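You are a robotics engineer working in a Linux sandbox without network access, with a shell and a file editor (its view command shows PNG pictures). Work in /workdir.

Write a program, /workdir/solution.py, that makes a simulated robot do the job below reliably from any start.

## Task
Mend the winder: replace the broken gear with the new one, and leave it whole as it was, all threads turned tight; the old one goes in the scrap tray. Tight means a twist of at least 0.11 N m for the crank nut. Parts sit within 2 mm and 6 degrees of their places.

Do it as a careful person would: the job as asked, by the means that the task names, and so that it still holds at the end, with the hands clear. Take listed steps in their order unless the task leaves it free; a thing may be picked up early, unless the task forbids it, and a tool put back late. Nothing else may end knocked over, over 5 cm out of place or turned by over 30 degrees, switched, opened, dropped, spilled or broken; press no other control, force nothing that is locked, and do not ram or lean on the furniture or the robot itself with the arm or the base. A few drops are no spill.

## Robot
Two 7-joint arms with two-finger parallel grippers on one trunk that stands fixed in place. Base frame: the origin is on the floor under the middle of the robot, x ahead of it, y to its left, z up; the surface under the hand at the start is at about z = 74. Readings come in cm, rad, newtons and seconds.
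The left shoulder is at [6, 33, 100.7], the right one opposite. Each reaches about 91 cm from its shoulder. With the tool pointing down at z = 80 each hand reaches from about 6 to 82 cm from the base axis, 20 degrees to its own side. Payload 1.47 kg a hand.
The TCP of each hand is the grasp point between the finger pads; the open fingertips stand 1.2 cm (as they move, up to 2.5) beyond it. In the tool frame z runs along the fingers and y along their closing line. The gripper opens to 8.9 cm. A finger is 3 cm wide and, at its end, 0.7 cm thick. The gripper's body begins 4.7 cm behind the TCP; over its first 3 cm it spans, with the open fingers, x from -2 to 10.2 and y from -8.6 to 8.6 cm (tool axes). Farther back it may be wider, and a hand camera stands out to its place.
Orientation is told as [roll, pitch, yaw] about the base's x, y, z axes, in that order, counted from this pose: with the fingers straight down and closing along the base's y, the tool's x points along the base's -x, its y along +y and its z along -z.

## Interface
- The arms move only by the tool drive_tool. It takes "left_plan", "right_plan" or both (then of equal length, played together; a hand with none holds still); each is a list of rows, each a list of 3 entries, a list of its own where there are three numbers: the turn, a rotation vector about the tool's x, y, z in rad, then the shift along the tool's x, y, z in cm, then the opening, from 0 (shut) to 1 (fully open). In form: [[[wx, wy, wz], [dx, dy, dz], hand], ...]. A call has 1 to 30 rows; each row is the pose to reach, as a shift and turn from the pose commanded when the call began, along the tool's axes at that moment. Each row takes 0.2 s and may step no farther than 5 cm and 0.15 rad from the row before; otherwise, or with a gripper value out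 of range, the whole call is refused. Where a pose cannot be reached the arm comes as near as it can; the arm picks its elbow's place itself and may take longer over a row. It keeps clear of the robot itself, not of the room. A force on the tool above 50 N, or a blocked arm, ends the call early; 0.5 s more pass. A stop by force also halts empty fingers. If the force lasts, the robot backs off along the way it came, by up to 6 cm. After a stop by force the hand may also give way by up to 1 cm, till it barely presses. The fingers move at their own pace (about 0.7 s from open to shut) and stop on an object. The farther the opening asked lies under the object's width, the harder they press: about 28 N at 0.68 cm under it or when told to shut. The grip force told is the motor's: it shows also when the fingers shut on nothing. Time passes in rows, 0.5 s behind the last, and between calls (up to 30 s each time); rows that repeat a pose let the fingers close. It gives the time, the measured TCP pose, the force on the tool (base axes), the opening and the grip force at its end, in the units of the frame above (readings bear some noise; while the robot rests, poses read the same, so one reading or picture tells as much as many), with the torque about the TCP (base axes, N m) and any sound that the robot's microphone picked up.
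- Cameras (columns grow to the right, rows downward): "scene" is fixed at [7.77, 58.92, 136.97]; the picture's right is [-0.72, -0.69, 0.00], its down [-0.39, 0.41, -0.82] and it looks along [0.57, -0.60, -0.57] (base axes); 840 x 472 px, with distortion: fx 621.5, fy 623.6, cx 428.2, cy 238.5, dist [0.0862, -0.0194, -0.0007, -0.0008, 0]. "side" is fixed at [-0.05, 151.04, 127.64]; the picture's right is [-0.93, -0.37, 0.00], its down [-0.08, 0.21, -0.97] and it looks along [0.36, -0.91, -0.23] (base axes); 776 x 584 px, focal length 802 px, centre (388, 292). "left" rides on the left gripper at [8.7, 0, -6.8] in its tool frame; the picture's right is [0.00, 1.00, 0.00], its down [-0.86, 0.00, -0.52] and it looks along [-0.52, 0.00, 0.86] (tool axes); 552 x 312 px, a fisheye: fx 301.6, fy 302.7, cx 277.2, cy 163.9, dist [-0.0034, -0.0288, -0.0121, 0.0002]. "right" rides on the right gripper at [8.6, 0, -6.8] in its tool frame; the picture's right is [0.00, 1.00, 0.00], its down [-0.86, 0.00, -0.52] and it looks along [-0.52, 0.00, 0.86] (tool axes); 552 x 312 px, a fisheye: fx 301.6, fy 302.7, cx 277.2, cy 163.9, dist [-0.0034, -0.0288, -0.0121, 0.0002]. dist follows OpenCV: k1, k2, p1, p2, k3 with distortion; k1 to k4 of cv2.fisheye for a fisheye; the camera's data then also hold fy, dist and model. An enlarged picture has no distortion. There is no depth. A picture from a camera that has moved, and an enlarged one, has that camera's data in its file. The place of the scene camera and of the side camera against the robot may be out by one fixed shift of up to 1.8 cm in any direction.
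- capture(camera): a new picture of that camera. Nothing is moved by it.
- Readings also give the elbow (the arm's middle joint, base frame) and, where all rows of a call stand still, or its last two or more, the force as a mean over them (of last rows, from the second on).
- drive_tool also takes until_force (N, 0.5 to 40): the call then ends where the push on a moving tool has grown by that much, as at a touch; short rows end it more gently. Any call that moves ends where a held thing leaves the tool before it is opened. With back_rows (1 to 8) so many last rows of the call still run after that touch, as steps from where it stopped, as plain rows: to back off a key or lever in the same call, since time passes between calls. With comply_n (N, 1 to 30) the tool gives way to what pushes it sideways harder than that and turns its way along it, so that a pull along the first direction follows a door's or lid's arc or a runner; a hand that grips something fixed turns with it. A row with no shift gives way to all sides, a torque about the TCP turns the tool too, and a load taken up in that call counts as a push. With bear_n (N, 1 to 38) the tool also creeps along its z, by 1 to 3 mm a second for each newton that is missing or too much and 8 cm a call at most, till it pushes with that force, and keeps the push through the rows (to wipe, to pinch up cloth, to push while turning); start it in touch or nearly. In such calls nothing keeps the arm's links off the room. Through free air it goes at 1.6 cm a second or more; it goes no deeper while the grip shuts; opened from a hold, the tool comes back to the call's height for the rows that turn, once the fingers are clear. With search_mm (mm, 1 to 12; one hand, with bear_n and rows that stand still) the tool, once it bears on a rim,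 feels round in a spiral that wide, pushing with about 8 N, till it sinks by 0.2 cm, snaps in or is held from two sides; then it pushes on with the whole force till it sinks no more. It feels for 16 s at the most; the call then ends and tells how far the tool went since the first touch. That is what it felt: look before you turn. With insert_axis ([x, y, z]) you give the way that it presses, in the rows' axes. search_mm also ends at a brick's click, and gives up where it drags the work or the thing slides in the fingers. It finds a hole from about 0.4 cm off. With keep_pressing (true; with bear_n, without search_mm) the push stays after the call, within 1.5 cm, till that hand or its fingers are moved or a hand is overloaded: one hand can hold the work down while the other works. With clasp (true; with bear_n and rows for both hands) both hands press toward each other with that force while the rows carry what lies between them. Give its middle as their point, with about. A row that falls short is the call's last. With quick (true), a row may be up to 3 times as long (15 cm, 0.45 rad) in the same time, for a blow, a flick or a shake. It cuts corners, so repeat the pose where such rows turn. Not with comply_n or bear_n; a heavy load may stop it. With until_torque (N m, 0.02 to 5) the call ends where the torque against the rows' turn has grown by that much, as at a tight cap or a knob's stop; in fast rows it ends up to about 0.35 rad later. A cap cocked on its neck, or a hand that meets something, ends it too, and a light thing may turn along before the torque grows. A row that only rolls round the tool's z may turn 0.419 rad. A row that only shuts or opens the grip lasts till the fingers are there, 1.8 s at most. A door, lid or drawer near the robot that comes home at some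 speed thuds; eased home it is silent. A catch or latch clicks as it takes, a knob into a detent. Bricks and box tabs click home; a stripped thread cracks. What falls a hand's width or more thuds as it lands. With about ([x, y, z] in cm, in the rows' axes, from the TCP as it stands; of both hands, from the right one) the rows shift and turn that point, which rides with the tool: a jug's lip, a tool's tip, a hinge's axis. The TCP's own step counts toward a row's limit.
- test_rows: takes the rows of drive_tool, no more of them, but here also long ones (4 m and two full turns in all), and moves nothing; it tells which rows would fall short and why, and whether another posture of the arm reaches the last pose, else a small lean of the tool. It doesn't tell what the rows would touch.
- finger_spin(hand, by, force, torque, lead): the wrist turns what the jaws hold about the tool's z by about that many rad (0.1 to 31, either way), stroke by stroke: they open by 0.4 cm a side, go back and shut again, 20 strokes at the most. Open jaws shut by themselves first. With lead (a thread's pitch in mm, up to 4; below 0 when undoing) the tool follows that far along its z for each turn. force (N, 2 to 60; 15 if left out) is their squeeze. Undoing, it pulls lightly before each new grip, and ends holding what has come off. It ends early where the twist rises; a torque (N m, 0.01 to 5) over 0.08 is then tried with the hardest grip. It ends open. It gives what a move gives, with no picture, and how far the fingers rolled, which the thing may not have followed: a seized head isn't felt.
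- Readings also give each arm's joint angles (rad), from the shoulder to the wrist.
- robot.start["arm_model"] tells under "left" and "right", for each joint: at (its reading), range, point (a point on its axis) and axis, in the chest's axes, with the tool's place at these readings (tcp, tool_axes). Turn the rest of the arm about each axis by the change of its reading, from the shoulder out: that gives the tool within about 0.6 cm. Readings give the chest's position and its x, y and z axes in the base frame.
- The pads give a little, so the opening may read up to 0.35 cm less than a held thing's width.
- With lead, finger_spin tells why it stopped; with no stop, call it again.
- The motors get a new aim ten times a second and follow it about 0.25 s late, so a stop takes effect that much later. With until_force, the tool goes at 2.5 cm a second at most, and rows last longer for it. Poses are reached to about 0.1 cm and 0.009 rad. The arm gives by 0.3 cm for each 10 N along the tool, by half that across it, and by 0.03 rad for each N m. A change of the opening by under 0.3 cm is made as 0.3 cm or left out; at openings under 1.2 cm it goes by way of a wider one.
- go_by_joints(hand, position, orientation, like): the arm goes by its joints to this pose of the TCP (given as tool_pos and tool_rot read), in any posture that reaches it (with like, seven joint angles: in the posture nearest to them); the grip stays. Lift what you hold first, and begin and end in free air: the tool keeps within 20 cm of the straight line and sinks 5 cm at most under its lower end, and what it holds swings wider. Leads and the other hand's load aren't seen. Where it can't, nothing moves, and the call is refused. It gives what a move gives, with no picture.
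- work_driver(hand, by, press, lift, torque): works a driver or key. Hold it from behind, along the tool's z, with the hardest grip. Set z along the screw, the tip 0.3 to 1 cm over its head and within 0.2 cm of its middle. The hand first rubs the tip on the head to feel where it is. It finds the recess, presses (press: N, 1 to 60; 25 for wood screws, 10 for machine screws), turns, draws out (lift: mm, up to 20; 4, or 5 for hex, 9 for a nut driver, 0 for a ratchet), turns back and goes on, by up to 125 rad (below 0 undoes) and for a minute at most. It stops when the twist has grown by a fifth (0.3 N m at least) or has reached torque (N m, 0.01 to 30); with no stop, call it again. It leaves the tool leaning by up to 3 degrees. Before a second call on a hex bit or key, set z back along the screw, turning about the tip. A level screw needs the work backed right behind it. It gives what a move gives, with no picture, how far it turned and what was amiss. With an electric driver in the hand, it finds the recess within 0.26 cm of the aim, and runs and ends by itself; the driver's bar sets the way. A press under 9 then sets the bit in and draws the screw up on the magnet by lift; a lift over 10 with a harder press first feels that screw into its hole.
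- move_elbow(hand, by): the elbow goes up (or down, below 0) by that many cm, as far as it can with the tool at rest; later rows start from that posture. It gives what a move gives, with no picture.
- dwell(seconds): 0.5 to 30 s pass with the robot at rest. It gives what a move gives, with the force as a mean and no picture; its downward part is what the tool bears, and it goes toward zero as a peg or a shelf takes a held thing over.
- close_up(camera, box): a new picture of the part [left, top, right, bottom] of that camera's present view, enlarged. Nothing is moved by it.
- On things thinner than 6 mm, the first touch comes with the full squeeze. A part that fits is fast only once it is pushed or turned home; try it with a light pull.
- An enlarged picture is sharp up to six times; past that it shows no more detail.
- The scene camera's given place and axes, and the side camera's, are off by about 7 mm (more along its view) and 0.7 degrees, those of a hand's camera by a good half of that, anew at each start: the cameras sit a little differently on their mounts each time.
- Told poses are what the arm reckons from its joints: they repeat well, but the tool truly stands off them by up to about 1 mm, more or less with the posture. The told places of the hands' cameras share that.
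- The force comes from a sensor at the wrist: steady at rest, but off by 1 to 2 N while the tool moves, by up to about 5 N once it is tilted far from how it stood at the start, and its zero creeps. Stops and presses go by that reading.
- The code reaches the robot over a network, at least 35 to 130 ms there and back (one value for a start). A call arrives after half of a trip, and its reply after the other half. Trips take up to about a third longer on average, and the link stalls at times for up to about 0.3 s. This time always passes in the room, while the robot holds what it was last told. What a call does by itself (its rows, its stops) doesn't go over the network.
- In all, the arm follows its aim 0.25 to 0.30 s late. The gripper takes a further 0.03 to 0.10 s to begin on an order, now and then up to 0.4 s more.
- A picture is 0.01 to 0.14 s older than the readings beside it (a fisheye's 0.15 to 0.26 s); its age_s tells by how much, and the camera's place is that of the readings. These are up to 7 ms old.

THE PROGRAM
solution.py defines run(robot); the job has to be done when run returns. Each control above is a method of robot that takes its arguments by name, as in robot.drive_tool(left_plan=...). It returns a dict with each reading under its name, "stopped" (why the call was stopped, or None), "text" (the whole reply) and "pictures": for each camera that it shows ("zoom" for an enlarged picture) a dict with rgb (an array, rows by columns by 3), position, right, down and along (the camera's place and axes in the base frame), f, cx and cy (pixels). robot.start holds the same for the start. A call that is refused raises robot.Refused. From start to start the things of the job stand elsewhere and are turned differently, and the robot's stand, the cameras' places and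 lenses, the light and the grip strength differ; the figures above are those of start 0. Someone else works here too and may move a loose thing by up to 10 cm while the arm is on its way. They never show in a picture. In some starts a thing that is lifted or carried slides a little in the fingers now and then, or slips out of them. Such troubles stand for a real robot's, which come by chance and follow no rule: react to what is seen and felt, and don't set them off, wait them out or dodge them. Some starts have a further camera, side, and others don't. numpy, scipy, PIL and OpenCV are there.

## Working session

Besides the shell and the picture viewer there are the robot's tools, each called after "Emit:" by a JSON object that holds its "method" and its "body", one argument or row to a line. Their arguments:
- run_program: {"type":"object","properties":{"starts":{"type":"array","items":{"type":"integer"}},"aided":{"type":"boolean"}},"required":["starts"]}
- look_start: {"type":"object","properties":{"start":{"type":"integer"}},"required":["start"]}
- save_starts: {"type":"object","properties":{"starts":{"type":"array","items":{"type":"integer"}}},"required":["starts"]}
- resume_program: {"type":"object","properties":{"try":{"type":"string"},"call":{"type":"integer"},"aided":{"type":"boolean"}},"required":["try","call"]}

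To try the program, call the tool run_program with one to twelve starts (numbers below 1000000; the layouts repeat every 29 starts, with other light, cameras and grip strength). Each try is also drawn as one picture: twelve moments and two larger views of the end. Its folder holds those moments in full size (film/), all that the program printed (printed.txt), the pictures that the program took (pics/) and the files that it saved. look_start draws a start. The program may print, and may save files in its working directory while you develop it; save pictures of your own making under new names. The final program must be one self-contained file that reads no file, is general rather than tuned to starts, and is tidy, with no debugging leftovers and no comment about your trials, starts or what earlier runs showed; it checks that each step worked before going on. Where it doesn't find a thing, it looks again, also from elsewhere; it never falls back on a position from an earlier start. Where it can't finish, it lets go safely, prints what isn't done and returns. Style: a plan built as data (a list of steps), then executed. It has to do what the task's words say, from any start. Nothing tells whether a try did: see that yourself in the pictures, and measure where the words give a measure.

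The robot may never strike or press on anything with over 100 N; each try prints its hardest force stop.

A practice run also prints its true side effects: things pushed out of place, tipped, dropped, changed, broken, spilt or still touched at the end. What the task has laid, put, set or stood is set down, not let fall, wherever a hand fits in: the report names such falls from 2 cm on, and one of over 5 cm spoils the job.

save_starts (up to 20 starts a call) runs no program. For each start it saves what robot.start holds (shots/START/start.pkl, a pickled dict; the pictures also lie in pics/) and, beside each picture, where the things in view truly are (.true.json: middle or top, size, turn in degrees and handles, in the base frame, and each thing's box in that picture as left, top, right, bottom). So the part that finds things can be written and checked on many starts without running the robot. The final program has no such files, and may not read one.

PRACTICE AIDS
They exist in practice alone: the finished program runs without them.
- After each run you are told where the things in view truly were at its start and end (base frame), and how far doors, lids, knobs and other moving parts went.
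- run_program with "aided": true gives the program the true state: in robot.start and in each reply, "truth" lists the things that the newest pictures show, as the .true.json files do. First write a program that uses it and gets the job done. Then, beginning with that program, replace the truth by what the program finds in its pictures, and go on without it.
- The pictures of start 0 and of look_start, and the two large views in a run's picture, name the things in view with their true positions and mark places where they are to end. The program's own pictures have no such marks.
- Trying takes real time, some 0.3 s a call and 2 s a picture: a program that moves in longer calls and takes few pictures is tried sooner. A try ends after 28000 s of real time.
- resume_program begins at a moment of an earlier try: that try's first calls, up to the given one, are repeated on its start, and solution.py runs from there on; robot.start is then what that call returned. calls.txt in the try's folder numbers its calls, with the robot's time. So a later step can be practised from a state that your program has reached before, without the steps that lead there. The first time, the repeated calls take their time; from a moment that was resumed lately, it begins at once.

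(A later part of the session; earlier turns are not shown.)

```bash
cd /workdir; cp -r src bak/src_051; ls; ls runs | tail -5; wc -l src/*.py; cat dev/build.sh
```

```text
bak
dev
pics
runs
shots
solution.py
src
start0
048_start169
048_start170
048_start171
050_start165
051_start165
  197 src/a_geometry.py
  177 src/b_parts.py
  254 src/c_vision.py
  274 src/d_hand.py
  190 src/e_bench.py
  745 src/f_job.py
 1837 total
#!/bin/bash
cd /workdir
cat src/[a-z]_*.py > /tmp/final.py
if [ "$1" = final ]; then cp /tmp/final.py solution.py; else cat /tmp/final.py dev/debug.py $1 > solution.py; fi
python -c "import ast;ast.parse(open('solution.py').read())"; wc -l /tmp/final.py
```

```bash
cd /workdir; cat src/f_job.py
```

```text
# ------------------------------------------------------------------ looking

NEAR, FAR = 17.5, 30.0


class Lookout:
    """Moves the hands about over the bench, and finds things with their cameras."""

    def __init__(self, robot):
        self.hands = [Hand(robot, "left"), Hand(robot, "right")]
        self.bench = Bench()
        self.active = None

    def withdraw(self, hand):
        side = math.copysign(12, hand.shoulder[1])
        poses = [placed(*(hand.shoulder + (38, side, -3)), yaw) @ DOWN for yaw in np.arange(0, TURN, TURN / 12)]
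        goal = min(filter(hand.reaches, poses), key=lambda pose: abs(hand.yaw_to(pose)))
        if distance(hand.aim, goal) > 2:
            hand.follow(self.bench.terrain(hand.held).route(hand, goal))

    def travel(self, hand, goal):
        """Takes the hand to goal over everything, once the other hand is out of the way."""
        if self.active is not hand:
            self.withdraw(self.hands[hand is self.hands[0]])
            self.active = hand
        terrain = self.bench.terrain(hand.held)
        if hand.cramped and not hand.held:
            hand.follow(terrain.route(hand, hand.drawn_in(terrain.above(hand.aim, hand.hull(), gap=12))))
            hand.repose()
        hand.follow(terrain.route(hand, goal) + [goal])

    def viewpoint(self, point, span, earlier=(), hands=None, pitch=0.0):
        """The handiest hand and pose to see a point from that far, and from another side than earlier."""
        terrain, ways, options = self.bench.terrain(), [unit(point - view.eye) for view in earlier], []
        for hand in hands or self.hands:
            outwards = unit(np.cross(point - hand.shoulder, UP))
            for lean in (0, 0.3, 0.55):
                for yaw in yaw_and_lean(hand.aim)[0] + np.arange(0, TURN, TURN / 24):
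                    tool = pose_of(rotation(outwards * lean)) @ placed(yaw=yaw) @ leaning(pitch)
                    camera = tool @ hand.camera
                    tool[:3, 3] = point - camera[:3, 2] * span - camera[:3, 3]
                    alike = sum(max(0, 0.6 - np.linalg.norm(way - camera[:3, 2])) for way in ways)
                    options.append((5 * lean + 0.4 * abs(hand.yaw_to(tool)) + 20 * alike
                                    + 2 * (hand is not (self.active or self.hands[0])), hand, tool))
        for _, hand, tool in sorted(options, key=lambda option: option[0]):
            clear = terrain.above(tool, hand.hull(), gap=2.0)
            if distance(clear, tool) < 4 and hand.reaches(clear):
                return hand, clear
        raise Trouble("no hand can look there")

    def face(self, point, span, earlier=(), hands=None, pitch=0.0):
        """Brings a hand's camera before a point, as nearly as the arm can; gives that hand."""
        hand, tool = self.viewpoint(point, span, earlier, hands, pitch)
        with contextlib.suppress(OutOfReach):
            self.travel(hand, tool)
        return hand

    def look_at(self, body, earlier=(), hands=None, pitch=0.0):
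        corners = body.edges(body.middle() + 30 * UP)[0]
        span = NEAR + 0.35 * np.ptp(corners, axis=0).max() + 12 * abs(pitch)
        return self.face(body.middle(), span, earlier, hands, pitch).picture(corners)

    def calibrate(self, hand, part):
        """Finds how the camera sits on the hand: only at its true place do all sides show the part alike."""
        hand.open_to(WIDEST)
        views, copies = [], []
        for pitch in (0, 0, 0, 0.35):
            views.append(self.look_at(part, views, [hand], pitch))
            copies.append(self.best_fit(part, views[-1:], True))
            if copies[-1].score > 0.4:
                part.move_to(copies[-1].pose)
        good = [(view, copy) for view, copy in zip(views, copies) if copy.score > 0.4]
        if len(good) < 3:
            return False
        rows = np.vstack([np.hstack([np.eye(3), -view.told[:3, :3]]) for view, _ in good] + [0.1 * np.eye(6)[3:]])
        places = np.concatenate([copy.pose[:3, 3] for _, copy in good] + [np.zeros(3)])
        place, shift = np.linalg.lstsq(rows, places, rcond=None)[0].reshape(2, 3)
        hand.mount[:] = placed(*shift)
        start = pose_of(part.pose[:3, :3], place)
        best = part.attempt(start, LOOSE) if part.grip else part.attempt(levelled(start), LEVEL)
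        fit(best, views, self.bench.others(part), mount=hand.mount)
        rest = self.bench.resting(part, best.pose)
        if distance(rest, best.pose) < 0.45 and tilt_of(best.pose) < 0.04:
            hand.mount[:3, 3] += twist(rest, best.pose)[:3] @ views[0].told[:3, :3]
            best = fit(part.attempt(rest, RESTING), views, self.bench.others(part), mount=hand.mount)
        hand.calibrated = best.score > 0.45
        if hand.calibrated:
            part.move_to(best.pose)
        else:
            hand.mount[:] = np.eye(4)
        return hand.calibrated

    def best_fit(self, part, views, thorough):
        """A copy of the part that fits the pictures best, at or (if thorough) near its present pose."""
        others = self.bench.others(part)

        def fitted(poses, sigma, reach=0.35):
            return best_of(fit(part.attempt(pose, sigma), views, others, reach) for pose in poses)

        starts = [part.pose] + [pose for _, pose in (search(part, views, 2.5, part.period, 3) if thorough else [])]
        if part.grip and self.bench.off_seat(part)[0] < 2 and tilt_of(part.pose) < 0.35:
            seat = self.bench.base.pose @ part.seat
            starts.append(seat @ placed(yaw=yaw_of(inverse(seat) @ part.pose)))
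        freedom = LOOSE if part.grip or not self.active.calibrated else RESTING
        best = best_of(fitted(starts, freedom, reach) for reach in ([0.35] if part.teeth else [0.25, 0.9]))
        if part.teeth and thorough:
            best = fitted([best.pose @ placed(yaw=k * TURN / part.teeth) for k in range(part.teeth // 4)], LOOSE)
        rest = self.bench.resting(part, best.pose)
        if distance(rest, best.pose) < 1.2 and tilt_of(best.pose) < 0.35:
            flat = fitted([rest], RESTING)
            alike = np.linalg.norm(twist(flat.pose, best.pose) * (1, 1, 1, 7, 7, 7)) < 0.4
            best = flat if flat.score > best.score - (0.15 if alike else 0.05) else best
        return best

    def inspect(self, part):
        """Looks closely at where the part should be; True if it is there."""
        views = [self.look_at(part)]
        best = self.best_fit(part, views, not self.active.calibrated)
        if not self.active.calibrated:
            if best.score < 0.35:
                return False
            part.move_to(best.pose)
            return self.calibrate(self.active, part)
        if best.score < 0.55 or tilt_of(best.pose) > 0.02:
            views.append(self.look_at(part, views, [self.active]))
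            best = self.best_fit(part, views, True)
        if best.score > 0.45:
            part.move_to(best.pose)
        return best.score > 0.45

    def rough_poses(self, part, view, centre, span):
        """Poses in any attitude within span of centre that suit the picture's hues and edges, the best first."""
        bench, found = self.bench, []
        terrain, table, ticks = bench.terrain(part), bench.board.pose[2, 3], np.arange(-span, span + 0.1, 0.5)
        for lift, attitude in itertools.product((0, 2, 4) if part.grip else (0,), part.attitudes):
            guess = Body(BLURRED_GEAR, attitude) if part.teeth else part.trial(attitude)
            height = table + 0.8 + lift - guess.corners()[:, 2].min()
            guess.move_to(placed(*(centre - guess.middle())[:2], height) @ attitude)
            middle, size = guess.middle(), np.ptp(guess.corners(), axis=0).max()
            grid = middle + np.dstack([*np.meshgrid(ticks, ticks), np.zeros((len(ticks),) * 2)])
            likely = ((view.share(part.hue, grid[:, :, None] + at_height(circle(0.2 * size, corners=12), 0)) > 0.3)
                      & (terrain.height(grid, size / 2) > table + lift - 0.5) & bench.on_table(grid))
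            if likely.any():
                low, high = grid[likely].min(axis=0), grid[likely].max(axis=0)
                guess.move_to(placed(*((low + high) / 2 - middle)) @ guess.pose)
                period = TURN if tilt_of(attitude) % math.pi else 0 if part.teeth else part.period
                found += search(guess, [view], (high - low).max() / 2 + 0.5, period, 2, lambda cells: (
                    view.sample(likely.astype(np.float32), (cells - grid[0, 0, :2]) / 0.5) > 0), 1.8)
        seat = raised(bench.base.pose @ part.seat, 0.3)
        if part.grip and np.abs(seat[:2, 3] - centre[:2]).max() < span + 4:
            found.append((1, placed(*seat[:3, 3], yaw_of(part.pose))))
        return [pose for merit, pose in sorted(found, key=lambda entry: -entry[0])[:60] if merit > 0.2]

    def sightings(self, part, views, centre, span):
        """Copies of the part that fit the pictures in any attitude within span of centre, the best first."""
        bench, others = self.bench, self.bench.others(part)

        def plausible(pose):
            cores = apply(pose, part.shape.cores)
            shown = [(view, cores[view.shows(cores, others)]) for view in views]
            edge_on = all(abs(unit(view.eye - cores.mean(axis=0)) @ pose[:3, 2]) < part.glance for view in views)
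            return (not edge_on and bench.has_room(part, pose)
                    and min([view.share(part.hue, points) for view, points in shown if len(points) > 5] or [0]) > 0.3)

        def fitted(pose, views):
            if not part.teeth:
                return fit(part.attempt(pose, TUMBLED), views, others, 0.6)
            pose = fit(Body(BLURRED_GEAR, pose, (*TUMBLED[:5], 1e-4), pose[:3, :3]), views, others, 0.6).pose
            phases = [pose @ placed(yaw=k * TURN / part.teeth / 3) for k in range(3)]
            return best_of(fit(part.attempt(phase, TUMBLED), views, others) for phase in phases)

        copies = [fitted(pose, [view]) for view in views
                  for pose in itertools.islice(filter(plausible, self.rough_poses(part, view, centre, span)), 14)]
        if len(views) > 1:
            copies = [fit(part.attempt(copy.pose, TUMBLED), views, others, 0.9) for copy in copies if copy.score > 0.35]
        return sorted((copy for copy in copies if plausible(copy.pose)), key=lambda copy: -copy.evidence)

    def look_over(self, point, span, width, earlier=(), hands=None):
        """A picture of a square of that width about a point."""
        hand = self.face(point, span, earlier, hands)
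        hand.open_to(WIDEST)
        return hand.picture(point + at_height(square(width), 0))

    def examine(self, part):
        """Looks at the part from two sides to see how it lies; True if it is there."""
        if not part.grip:
            part.move_to(self.bench.resting(part, part.pose))
            return self.inspect(part)
        if not (self.active.calibrated or self.calibrate(self.active, part)):
            return False
        views, middle, size = [], part.middle(), min(np.ptp(part.corners(), axis=0).max(), 10)
        for _ in range(2):
            views.append(self.look_over(middle, NEAR + 1 + 0.6 * size, 4 + 1.5 * size, views, [self.active]))
        copies = self.sightings(part, views, middle, 2 + 0.4 * size)
        if not copies or copies[0].score < 0.42:
            return False
        part.move_to(copies[0].pose)
        part.move_to(self.best_fit(part, views, bool(part.teeth)).pose)
        return True

    def hunt(self, part, hints=()):
        """Looks for the part where it was last, at the hints, then tile by tile over the table, and all that twice."""
        last, board = part.pose.copy(), self.bench.board.pose
        here = np.append(part.middle()[:2], board[2, 3] + 2)
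        tiles = apply(board, [(x, y, 2) for x in range(-36, 37, 18) for y in (8, -10, -28)])
        seen = collections.defaultdict(list)
        for tile in 2 * [here, here, *hints, *sorted(tiles, key=lambda tile: np.linalg.norm(tile - here))]:
            part.found, views, tried = False, seen[tuple(tile)], []
            with contextlib.suppress(Trouble):
                views.append(self.look_over(tile, FAR - 2, 22, views[-2:]))
                for copy in self.sightings(part, views[-1:], tile, 10):
                    new = len(tried) < 2 and all(np.linalg.norm(copy.middle() - place) > 4 for place in tried)
                    if new and copy.score > 0.38 and copy.evidence > 25:
                        tried.append(copy.middle())
                        part.move_to(copy.pose)
                        part.found = True
                        if self.examine(part):
                            return
        part.move_to(last)
        raise Failure(f"the {part.name} is nowhere to be seen")

    def locate(self, part):
        """Finds the part: where it was, or else anywhere on the table."""
        if not (part.found and self.inspect(part)):
            self.hunt(part)
        part.sure = True

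    def survey(self):
        """Finds the board, the winder, the tray and the new gear."""
        bench, board = self.bench, self.bench.board
        views = [hand.first_view for hand in self.hands]
        for centre in [(58, 15, TABLE), (58, -15, TABLE), None]:
            pose = search(board, views, 28, TURN / 2, 1, lambda grid: np.max(
                [view.darkness(grid, TABLE, 20) for view in views], axis=0) > 0.2)[0][1]
            found = board.trial(pose @ placed(yaw=TURN / 2 * (pose[0, 1] < 0)), board.sigma)
            fit(found, views, reach=1.5)
            if found.score > 0.15:
                break
            if centre is None:
                raise Failure("the board is nowhere to be seen")
            views.append(self.face(np.array(centre), FAR + 8).picture())
        board.move_to(found.pose)
        for part in (bench.base, bench.tray):
            part.move_to(raised(board.pose, 0.8))
            part.move_to(bench.resting(part, search(part, views, 35, part.period, 1, bench.on_table)[0][1]))
            part.found = True
        self.locate(bench.base)
        board.move_to(placed(*board.pose[:2, 3], bench.base.pose[2, 3] - 0.8, yaw_of(board.pose)))
        self.locate(bench.tray)
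        gear, taken = bench.parts["new gear"], bench.terrain()
        guesses = search(Body(BLURRED_GEAR, raised(board.pose, 0.8)), views, 40, 0, 4, lambda grid: (
            bench.on_board(grid, -5) & (taken.height(grid, 2.0) < board.pose[2, 3] + 1)))
        gear.move_to(guesses[0][1])
        self.hunt(gear, [pose[:3, 3] + UP for _, pose in guesses[1:]])
        gear.sure = True


# ------------------------------------------------------------------ mending

ATTEMPTS = 12
ROOMS = (0, -0.4)  # cm between the fingers and the coarse terrain: as a rule, and at a pinch
SKEWS = (0, 0.3, -0.3, 0.6, -0.6)  # rad that closing fingers may have to swing a toppled part round
SQUEEZE = 0.75  # cm that the opening is asked under a part's width
TIGHT = 0.2  # N m
PLAY = 0.23  # rad that the cone turns either way from the middle of its play before the crank follows
< truncated lines 268-422 >
...pot @ placed(yaw=turn)
                if self.admits(hand, goal @ inverse(hand.grasp), part, terrain, 0) and any(
                        all(self.admits(other, goal @ placed(yaw=off) @ grasp, part, terrain, 0) for off in (-0.1, 0.1))
                        for other, grasp in fitting or itertools.product([hand], upright)):
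                    return self.lay(hand, goal)
        raise Trouble(f"there is no room for the {part.name}")

    def line_up(self, hand):
        """Holds the part just above its guides; gives its seat."""
        part, bench = hand.held, self.bench
        clear = part.entry - part.seat[2, 3] + 0.8
        seats = [seat for seat in bench.seats(part) if hand.reaches(seat @ inverse(hand.grasp))]
        if not seats:
            raise Trouble(f"the {part.name} lies badly in the fingers")
        seat = min(seats, key=lambda seat: abs(hand.yaw_to(seat @ inverse(hand.grasp))))
        self.carry(hand, raised(seat, clear))
        for _ in range(3):
            self.see_held(hand, bench.base)
            seat = min(bench.seats(part), key=lambda other: abs(yaw_of(inverse(seat) @ other)))
            error = inverse(raised(seat, clear)) @ part.pose
            if np.linalg.norm(error[:3, 3]) < 0.25 and np.linalg.norm(rotation_vector(error[:3, :3])) < 0.03:
                break
            hand.glide(raised(seat, clear) @ inverse(hand.grasp), 0.5)
            hand.drive([hand.aim])
        hand.glide(raised(seat, clear - 0.5) @ inverse(hand.grasp), 0.2, until_force=3)
        return seat

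    def insert(self, hand):
        """Slides the held part down its guides onto its seat. The turn of a round part's socket is found by trying."""
        part = hand.held
        for next_turn in (1, -2, 1):
            self.line_up(hand)
            for by_feel in (False, True, True):
                if by_feel:
                    hand.feel_in()
                hand.glide(raised(hand.aim, -0.5 - self.bench.off_seat(part)[1]), 0.15, until_force=3)
                if self.bench.off_seat(part)[1] < 0.45:
                    break
            else:
                self.see_held(hand)
            if self.bench.off_seat(part)[1] < 0.45:
                return self.release(hand, part)
            self.lift(hand, part)
            if not part.period:
                hand.grasp = hand.grasp @ placed(yaw=next_turn * TURN / 12)
        raise Trouble(f"the {part.name} does not go home")

    def review(self, part):
        """Makes sure of where the part is, and of whether it sits on the winder."""
        bench = self.bench
        if not bench.base.sure:
            self.locate(bench.base)
        if part.sure:
            return
        bench.unmount(part)
        if part.found and part.grip and bench.off_seat(part)[0] < 2:
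            views = [self.look_at(bench.base)]
            views.append(self.look_at(bench.base, views, [self.active]))
            base, best = self.best_fit(bench.base, views, False), self.best_fit(part, views, False)
            if min(base.score, best.score) > 0.45:
                bench.base.move_to(base.pose)
                part.move_to(best.pose)
                part.sure = True
        if not part.sure:
            self.locate(part)
        if bench.is_seated(part):
            bench.mount(part)

    def tipping(self, hand, grasp, part):
        """The ways to hold a toppled part over the ground at z = 0 so that it comes to rest, at best upright."""
        hull, now = hand.hull(part.spread), tilt_of(part.pose)
        side = np.clip(now, TURN / 4, 1.85) if now < 2.2 else TURN / 4
        for lean in np.arange(-0.5, 1.25, 0.1):
            pose = leaning(lean) @ inverse(grasp.pose)
            tilt, foot = tilt_of(pose), apply(pose, part.shape.cloud)[:, 2].min()
            drop = max(0, foot + 0.1 - apply(leaning(lean), hull)[:, 2].min())
            rocking = min(tilt, abs(tilt - side), math.pi - tilt)
            if rocking < 0.3 and drop < 0.9:
                yield (20 * round(tilt / side) + 6 * rocking + 2 * drop + 0.5 * lean ** 2,
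                       placed(*-part.trial(pose).middle()[:2], drop - foot) @ pose)

    def landing(self, hand, grasp, part, pose, spots, terrain):
        """Where to lay the part in that attitude: leaning outwards, and so that it can be tipped on from there."""
        for spot, turn in itertools.product(spots, (0, 0.4, -0.4, 2.4, -2.4)):
            middle = part.trial(spot).middle()
            x, y, _ = hand.shoulder - middle
            goal = placed(*middle[:2], spot[2, 3], math.atan2(y, x) + turn) @ pose
            tool, (x, y, z) = goal @ grasp.pose, goal[:3, 2]
            onward = backed(placed(*middle[:2], spot[2, 3] + 0.8, math.atan2(-y, -x)) @ leaning(-0.4), 2.5)
            if ((abs(turn) < 1 or tool[2, 2] < -0.8) and terrain.clearance(apply(goal, part.shape.cloud), 2.0) > -0.05
                    and self.admits(hand, tool, part, terrain, 0)
                    and (z > 0.9 or (distance(goal, part.pose) > 6 and self.admits(hand, onward, part, terrain, 0)))):
                return goal

    def stand_up(self, part):
        """Tips a toppled part upright on a free spot, or at least onto its side, from where it then can be."""
        terrain, spots = self.bench.terrain(part), list(itertools.islice(self.bench.spots(part), 0, 300, 3))
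        for room, skew in [(0.8, 0), *itertools.product(ROOMS, SKEWS)]:
            options = [(grasp.drawback + cost + (hand is not self.active), hand, grasp, pose)
                       for grasp, hand in itertools.product(part.pinch_grasps(skew), self.hands)
                       if self.admits(hand, part.pose @ grasp.arrival, part, terrain, room)
                       for cost, pose in self.tipping(hand, grasp, part)]
            for _, hand, grasp, pose in sorted(options, key=lambda option: option[0]):
                goal = self.landing(hand, grasp, part, pose, spots, terrain)
                if goal is not None:
                    self.take(hand, part, grasp)
                    self.lay(hand, goal)
                    part.found = False
                    return
        raise Trouble(f"no hand can stand the {part.name} up")

    def is_aside(self, part):
        terrain = self.bench.terrain(part)
        return terrain.height(apply(part.pose, part.shape.cloud), 0.4).max() < self.bench.board.pose[2, 3] + 0.9

    def pick(self, part, goals):
        hand, grasp, goal = self.choose_grasp(part, goals)
        self.take(hand, part, grasp)
        return hand, goal

    def take_off(self, part):
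        if self.is_aside(part):
            return True
        self.park(self.pick(part, [])[0])

    def scrap(self, part):
        bench = self.bench
        if not bench.tray.sure:
            self.locate(bench.tray)
        lies_flat = tilt_of(part.pose) < 0.06 and distance(part.pose, bench.resting(part, part.pose)) < 0.5
        if bench.in_tray(part) and lies_flat:
            return True
        middle = bench.tray.pose[:3, 3] + 0.4 * UP
        hand, goal = self.pick(part, [placed(*middle, yaw_of(part.pose) + k * TURN / 8) for k in range(8)])
        self.park(hand) if goal is None else self.lay(hand, goal, bench.tray)

    def put_on(self, part):
        if part in self.bench.base.riders:
            return True
        hand, goal = self.pick(part, self.bench.seats(part))
        self.park(hand) if goal is None else self.insert(hand)

    def recentre(self, hand, nut):
        """Sets the open fingers level about the nut's axis, at their present height."""
        axis = self.bench.base.pose @ nut.seat
        hand.glide(placed(*axis[:2, 3], hand.pose[2, 3], yaw_and_lean(hand.aim)[0]) @ DOWN)

    def on_stud(self, nut):
        sideways, upwards, tilt = self.bench.off_seat(nut)
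        return sideways < 0.3 and upwards < 0.85 and tilt < 0.2

    def straddle(self, nut):
        """Brings a hand's spread fingers about the nut on its stud; gives that hand."""
        hand, grasp, _ = self.choose_grasp(nut, [])
        self.approach(hand, nut, grasp)
        self.recentre(hand, nut)
        return hand

    def unscrew(self, nut):
        if not self.on_stud(nut):
            return self.take_off(nut)
        hand = self.straddle(nut)
        grasp = inverse(hand.pose) @ nut.pose
        for _ in range(8):
            if "come off" in hand.spin(by=-2 * TURN, force=25, lead=-1.0)[0]:
                break
            self.recentre(hand, nut)
        else:
            raise Trouble("the nut does not come off")
        hand.width = nut.grip.width - SQUEEZE
        hand.hold(nut, grasp)
        self.lift(hand, nut)
        self.park(hand)

    def start_thread(self, hand, nut):
        """Sets the held nut on the stud's tip, with the tool's axis along the stud."""
        for _ in range(4):
            hand.glide(self.line_up(hand) @ inverse(hand.grasp), 0.12, until_force=2.5)
            if not self.on_stud(nut):
                hand.feel_in()
            self.see_held(hand)
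            if self.on_stud(nut):
                break
            self.lift(hand, nut)
        else:
            raise Trouble("the nut does not go onto the stud")
        hand.held = None
        if math.hypot(*hand.grasp[:2, 3]) > 0.2 or hand.grasp[2, 2] > -0.997:
            hand.open_to(nut.spread)
            self.recentre(hand, nut)

    def screw(self, nut):
        if nut in self.bench.base.riders and self.tight:
            return True
        if self.on_stud(nut):
            hand = self.straddle(nut)
        else:
            hand, goal = self.pick(nut, self.bench.seats(nut))
            if goal is None:
                return self.park(hand)
            self.start_thread(hand, nut)
        nut.sure = False
        for _ in range(7):
            stop, rolled = hand.spin(by=2 * TURN, force=25, lead=1.0, torque=TIGHT)
            if hand.opening < nut.grip.width - 0.5:
                nut.found = False
                raise Trouble("the nut is gone from between the fingers")
            self.tight = "torque asked for" in stop and abs(rolled) < 0.6
            if self.tight:
                break
            self.recentre(hand, nut)
        nut.move_to(self.bench.seats(nut)[0])
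        self.release(hand, nut)

    def study_wheels(self, _):
        """Finds how the two small wheels stand, which the new gear and the cone have to meet."""
        bench = self.bench
        views = [self.look_at(bench.base)]
        bench.base.move_to(self.best_fit(bench.base, views, False).pose)
        for wheel in (bench.parts["idler"], bench.parts["pinion"]):
            copies = [wheel.attempt(wheel.pose @ placed(yaw=turn), (0.03, 0.03, 0.01, 0.001, 0.001, 0.2))
                      for turn in np.arange(0, wheel.period, 0.13)]
            for copy in copies:
                fit(copy, views, bench.others(wheel), 0.15)
            wheel.move_to(best_of(copies).pose)
        return True

    def turn_back(self, crank):
        """Turns the wheels by the cone till the crank points the way it did, and eases the cone back in its play."""
        bench, parts = self.bench, self.bench.parts
        cone, crank.sure = parts["cone"], False
        self.carry_out(Mender.put_on, "cone")
        self.review(crank)
        error = yaw_of(inverse(bench.base.pose) @ crank.pose)
        if abs(error) < 0.06:
            return True
        ratio = parts["new gear"].teeth / parts["pinion"].teeth
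        turn, play = np.clip(-error * ratio, -0.8, 0.8), math.copysign(PLAY, -error)
        farthest = turn + (play if self.centred else play / 3)
        hand, grasp, _ = self.choose_grasp(cone, [cone.pose @ placed(yaw=farthest)])
        self.approach(hand, cone, grasp)
        hand.open_to(grasp.width - SQUEEZE)
        for step in (farthest, -play):
            hand.glide(cone.pose @ placed(yaw=step) @ inverse(cone.pose) @ hand.aim)
        self.centred = True
        crank.move_to(crank.pose @ placed(yaw=turn / ratio))
        self.release(hand, cone)

    def set_down(self, hand):
        """Lowers the held part onto whatever is under it, and lets it go."""
        part = hand.held
        hand.glide(raised(hand.aim, self.bench.board.pose[2, 3] - 0.5 - part.corners()[:, 2].min()), 0.2, until_force=3)
        self.release(hand, part)
        part.found = False

    def recover(self, part):
        """Brings the working hand back to being empty and clear of the part."""
        hand, part.sure = self.active, False
        if part.toppled and not hand.held:
            part.found = False
        with contextlib.suppress(Trouble):
            if hand.held:
                self.see_held(hand)
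                self.lift(hand, hand.held)
                self.park(hand)
        with contextlib.suppress(Trouble):
            if hand.held:
                self.set_down(hand)
        with contextlib.suppress(Trouble):
            hand.let_go(max(hand.width, part.spread))
            clear = self.bench.terrain().above(hand.aim, hand.hull(), least=0 if part.found else 6)
            hand.glide(hand.drawn_in(clear), 1.0)

    def carry_out(self, action, name):
        """Repeats a step's action till a look shows that it is done."""
        part = self.bench.parts[name]
        for _ in range(ATTEMPTS):
            try:
                self.review(part)
                if part.toppled:
                    self.stand_up(part)
                elif action(self, part):
                    return
            except Trouble as trouble:
                print(f"{trouble}; looking again")
                self.recover(part)
        raise Failure(f"no attempt with the {name} worked")

    def finish(self):
        """Leaves the hands empty and away from the work."""
        for hand in self.hands:
            with contextlib.suppress(Trouble):
                if hand.held:
                    self.set_down(hand)
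            with contextlib.suppress(Trouble):
                self.withdraw(hand)


PLAN = [
    ("take the cone off", Mender.take_off, "cone"),
    ("unscrew the crank nut", Mender.unscrew, "nut"),
    ("take the crank off", Mender.take_off, "crank"),
    ("take the guard off", Mender.take_off, "guard"),
    ("lay the broken gear in the scrap tray", Mender.scrap, "broken gear"),
    ("see how the small wheels stand", Mender.study_wheels, "winder"),
    ("put the new gear on", Mender.put_on, "new gear"),
    ("put the guard on", Mender.put_on, "guard"),
    ("put the crank on", Mender.put_on, "crank"),
    ("screw the crank nut tight", Mender.screw, "nut"),
    ("put the cone on", Mender.put_on, "cone"),
    ("see that the crank points as it did", Mender.turn_back, "crank"),
]


def run(robot):
    mender, done = Mender(robot), 0
    try:
        mender.survey()
        for _, action, name in PLAN:
            mender.carry_out(action, name)
            done += 1
    except Exception as reason:
        print(f"Stopped: {reason}. Not done: {', '.join(text for text, _, _ in PLAN[done:])}.")
    mender.finish()
```

```bash
cd /workdir; sed -n 262,428p src/f_job.py
```

```text
ATTEMPTS = 12
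ROOMS = (0, -0.4)  # cm between the fingers and the coarse terrain: as a rule, and at a pinch
SKEWS = (0, 0.3, -0.3, 0.6, -0.6)  # rad that closing fingers may have to swing a toppled part round
SQUEEZE = 0.75  # cm that the opening is asked under a part's width
TIGHT = 0.2  # N m
PLAY = 0.23  # rad that the cone turns either way from the middle of its play before the crank follows


class Mender(Lookout):
    """Takes parts off the winder and puts them on."""

    tight = centred = False

    def admits(self, hand, tool, part, terrain, room=None):
        """Whether the hand can stand at that pose, with that much room (if asked) for its spread fingers."""
        return (hand.reaches(tool) and hand.reaches(raised(tool, 4))
                and terrain.clearance(apply(tool, palm_shape(part.spread).cloud), 0.8) > 0.5
                and (room is None or terrain.clearance(apply(tool, finger_shape(part.spread).cloud), room) > -0.05))

    def choose_grasp(self, part, goals):
        """The hand and grasp to take the part with, and the goal (if any) that it then reaches."""
        terrain, options = self.bench.terrain(part), []
        loose = part not in self.bench.base.riders
        for room, grasps in itertools.product(ROOMS, (part.grasps, part.pinch_grasps)):
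            for grasp, hand in itertools.product(grasps(), self.hands):
                tool = part.pose @ grasp.arrival
                if self.admits(hand, tool, part, terrain, room if loose else None):
                    cost = 10 * grasp.drawback + 0.2 * abs(hand.yaw_to(tool)) + 1.5 * (hand is not self.active)
                    options.append((cost + 20, hand, grasp, None))
                    for rank, goal in enumerate(goals if grasp.drawback < 0.3 else []):
                        if self.admits(hand, goal @ grasp.pose, part, terrain):
                            turn = abs(hand.wrist(goal @ grasp.pose) - hand.wrist(tool))
                            options.append((cost + 0.5 * turn + 0.5 * min(rank, 1), hand, grasp, goal))
            if options:
                return min(options, key=lambda option: option[0])[1:]
        raise Trouble(f"no hand can get at the {part.name}")

    def approach(self, hand, part, grasp):
        """Brings the spread fingers down about the part, after a last look from just above it."""
        bench = self.bench
        if not hand.calibrated and not self.calibrate(hand, bench.base if part in bench.base.riders else part):
            raise Trouble(f"the {hand.name} camera does not show the {part.name}")
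        hand.open_to(part.spread)
        terrain = bench.terrain()
        self.travel(hand, terrain.above(backed(part.pose @ grasp.arrival, 4.5), hand.hull(), gap=0.3))
        target = bench.base if part in bench.base.riders else part
        best = self.best_fit(target, [hand.picture(target.corners())], False)
        if best.score < (0.25 if distance(best.pose, target.pose) < 0.4 else 0.45):
            target.sure = False
            raise Trouble(f"the {target.name} is not where it was")
        if tilt_of(target.pose) < 0.1 or distance(best.pose, target.pose) > 1:
            target.move_to(best.pose)
        tool = part.pose @ grasp.arrival
        hand.glide(backed(tool, 3.5))
        if hand.glide(tool, 0.35, until_force=5):
            return
        if distance(hand.pose, tool) > 0.55:
            hand.missed += [tool] if target is part else []
            raise Trouble(f"the fingers met something above the {part.name}")
        hand.glide(backed(hand.aim, 0.1))

    def take(self, hand, part, grasp):
        self.approach(hand, part, grasp)
        hand.open_to(grasp.width - SQUEEZE)
        if abs(hand.opening - grasp.width) > 0.35:
            part.found = False
            raise Trouble(f"the fingers did not close on the {part.name}")
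        short = (inverse(hand.pose) @ part.pose @ grasp.arrival)[2, 3]
        hand.hold(part, inverse(backed(grasp.pose, short)))
        self.lift(hand, part)

    def lift(self, hand, part):
        """Draws the held part straight up, clear of its guides."""
        bench = self.bench
        over = math.hypot(*(part.pose - bench.base.pose @ part.seat)[:2, 3]) < 1
        rise = bench.base.pose[2, 3] + part.entry + 0.8 - part.pose[2, 3] if over else 1.0
        bench.unmount(part)
        start = hand.aim
        if not hand.glide(raised(start, max(rise, 0.3)), 0.4, until_force=9):
            hand.glide(start, 0.2)
            self.release(hand, part)
            bench.base.sure = False
            raise Trouble(f"the {part.name} is stuck")

    def see_held(self, hand, *landmarks):
        """Finds how the part lies in the fingers, and in the same picture where the landmarks are."""
        part = hand.held
        view = hand.picture(np.vstack([body.corners() for body in (part, *landmarks)]))
        others = self.bench.others(part)
        best, tips = None, hand.pose @ placed(z=tip_length(hand.opening) - 0.5)
        slides = np.arange(0, 3.3 if hand.opening < hand.held_width - 0.14 else 1.3, 0.4)
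        for pitch in (0, 0.15, -0.15, 0.3, -0.3, 0.5, -0.5):
            for sigma, slide in itertools.product((SHIFTED_IN_HAND, TIPPED_IN_HAND), slides):
                pose = tips @ pose_of(rotation([0, pitch, 0]), (0, 0, slide)) @ inverse(tips) @ part.pose
                copy = fit(part.attempt(pose, sigma, hand.pose[:3, :3]), [view], others)
                best = copy if best is None or copy.score > best.score + 0.06 else best
            if best.score > 0.55:
                break
        if best.score > 0.35:
            part.move_to(best.pose)
            hand.grasp = inverse(hand.pose) @ part.pose
        for landmark in landmarks:
            copy = self.best_fit(landmark, [view], False)
            if copy.score < 0.4:
                landmark.sure = False
                raise Trouble(f"the {landmark.name} is not where it was")
            landmark.move_to(copy.pose)

    def carry(self, hand, place, gap=None):
        """Takes the held part to that place, or over it by gap, and feels its way at the end: it may have slid down."""
        terrain = self.bench.terrain(hand.held)
        for _ in range(4):
            goal = place @ inverse(hand.grasp)
            goal = terrain.above(goal, hand.hull(), gap) if gap else goal
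            route = terrain.route(hand, goal) + [goal]
            felt = sum(distance(pose, goal) < 6 for pose in route)
            hand.follow(route[:-felt])
            if hand.follow(route[-felt:], until_force=5):
                return
            hand.glide(raised(hand.aim, 1))
            self.see_held(hand)
        raise Trouble(f"something is in the way of the {hand.held.name}")

    def release(self, hand, part):
        """Opens the fingers and draws them back from the part."""
        part.sure = False
        hand.let_go(part.spread)
        back = backed(hand.aim, 1.0)
        with contextlib.suppress(OutOfReach):
            hand.follow(between(hand.aim, back, 0.5) + [raised(back, height) for height in (1, 2, 3.5)])

    def lay(self, hand, goal, *landmarks):
        """Sets the held part down at goal, which may ride on a landmark."""
        part = hand.held
        terrain = self.bench.terrain(part)
        self.carry(hand, raised(goal, 1.5), gap=0.9)
        before = [landmark.pose for landmark in landmarks]
        self.see_held(hand, *landmarks)
        for landmark, pose in zip(landmarks, before):
            goal = landmark.pose @ inverse(pose) @ goal
        if not self.admits(hand, goal @ inverse(hand.grasp), part, terrain):
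            goal = pose_of(part.pose[:3, :3], goal[:3, 3])
        hand.glide(raised(goal, part.pose[2, 3] - goal[2, 3]) @ inverse(hand.grasp))
        if hand.glide(raised(goal, 0.7) @ inverse(hand.grasp), 0.4, until_force=4):
            if hand.glide(raised(goal, -0.5) @ inverse(hand.grasp), 0.12, until_force=2.5):
                raise Trouble(f"nothing bears the {part.name} there")
        if part.pose[2, 3] > goal[2, 3] + 0.7:
            raise Trouble(f"something is in the way of the {part.name}")
        self.release(hand, part)

    def park(self, hand):
        """Lays the held part on a free spot, where it can well be taken in a grasp that also reaches its seat."""
        part, bench = hand.held, self.bench
        terrain = bench.terrain(part)
        upright = [grasp.pose for grasp in part.grasps() if not grasp.drawback]
        fitting = [(other, grasp) for other, grasp in itertools.product(self.hands, upright)
                   if any(self.admits(other, raised(seat, 2) @ grasp, part, terrain) and other.reaches(seat @ grasp)
                          for seat in bench.seats(part))]
        for spot in bench.spots(part):
            for turn in np.arange(0, TURN, TURN / 4) if part.period != TURN else [0]:
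                goal = spot @ placed(yaw=turn)
                if self.admits(hand, goal @ inverse(hand.grasp), part, terrain, 0) and any(
                        all(self.admits(other, goal @ placed(yaw=off) @ grasp, part, terrain, 0) for off in (-0.1, 0.1))
                        for other, grasp in fitting or itertools.product([hand], upright)):
                    return self.lay(hand, goal)
        raise Trouble(f"there is no room for the {part.name}")
```

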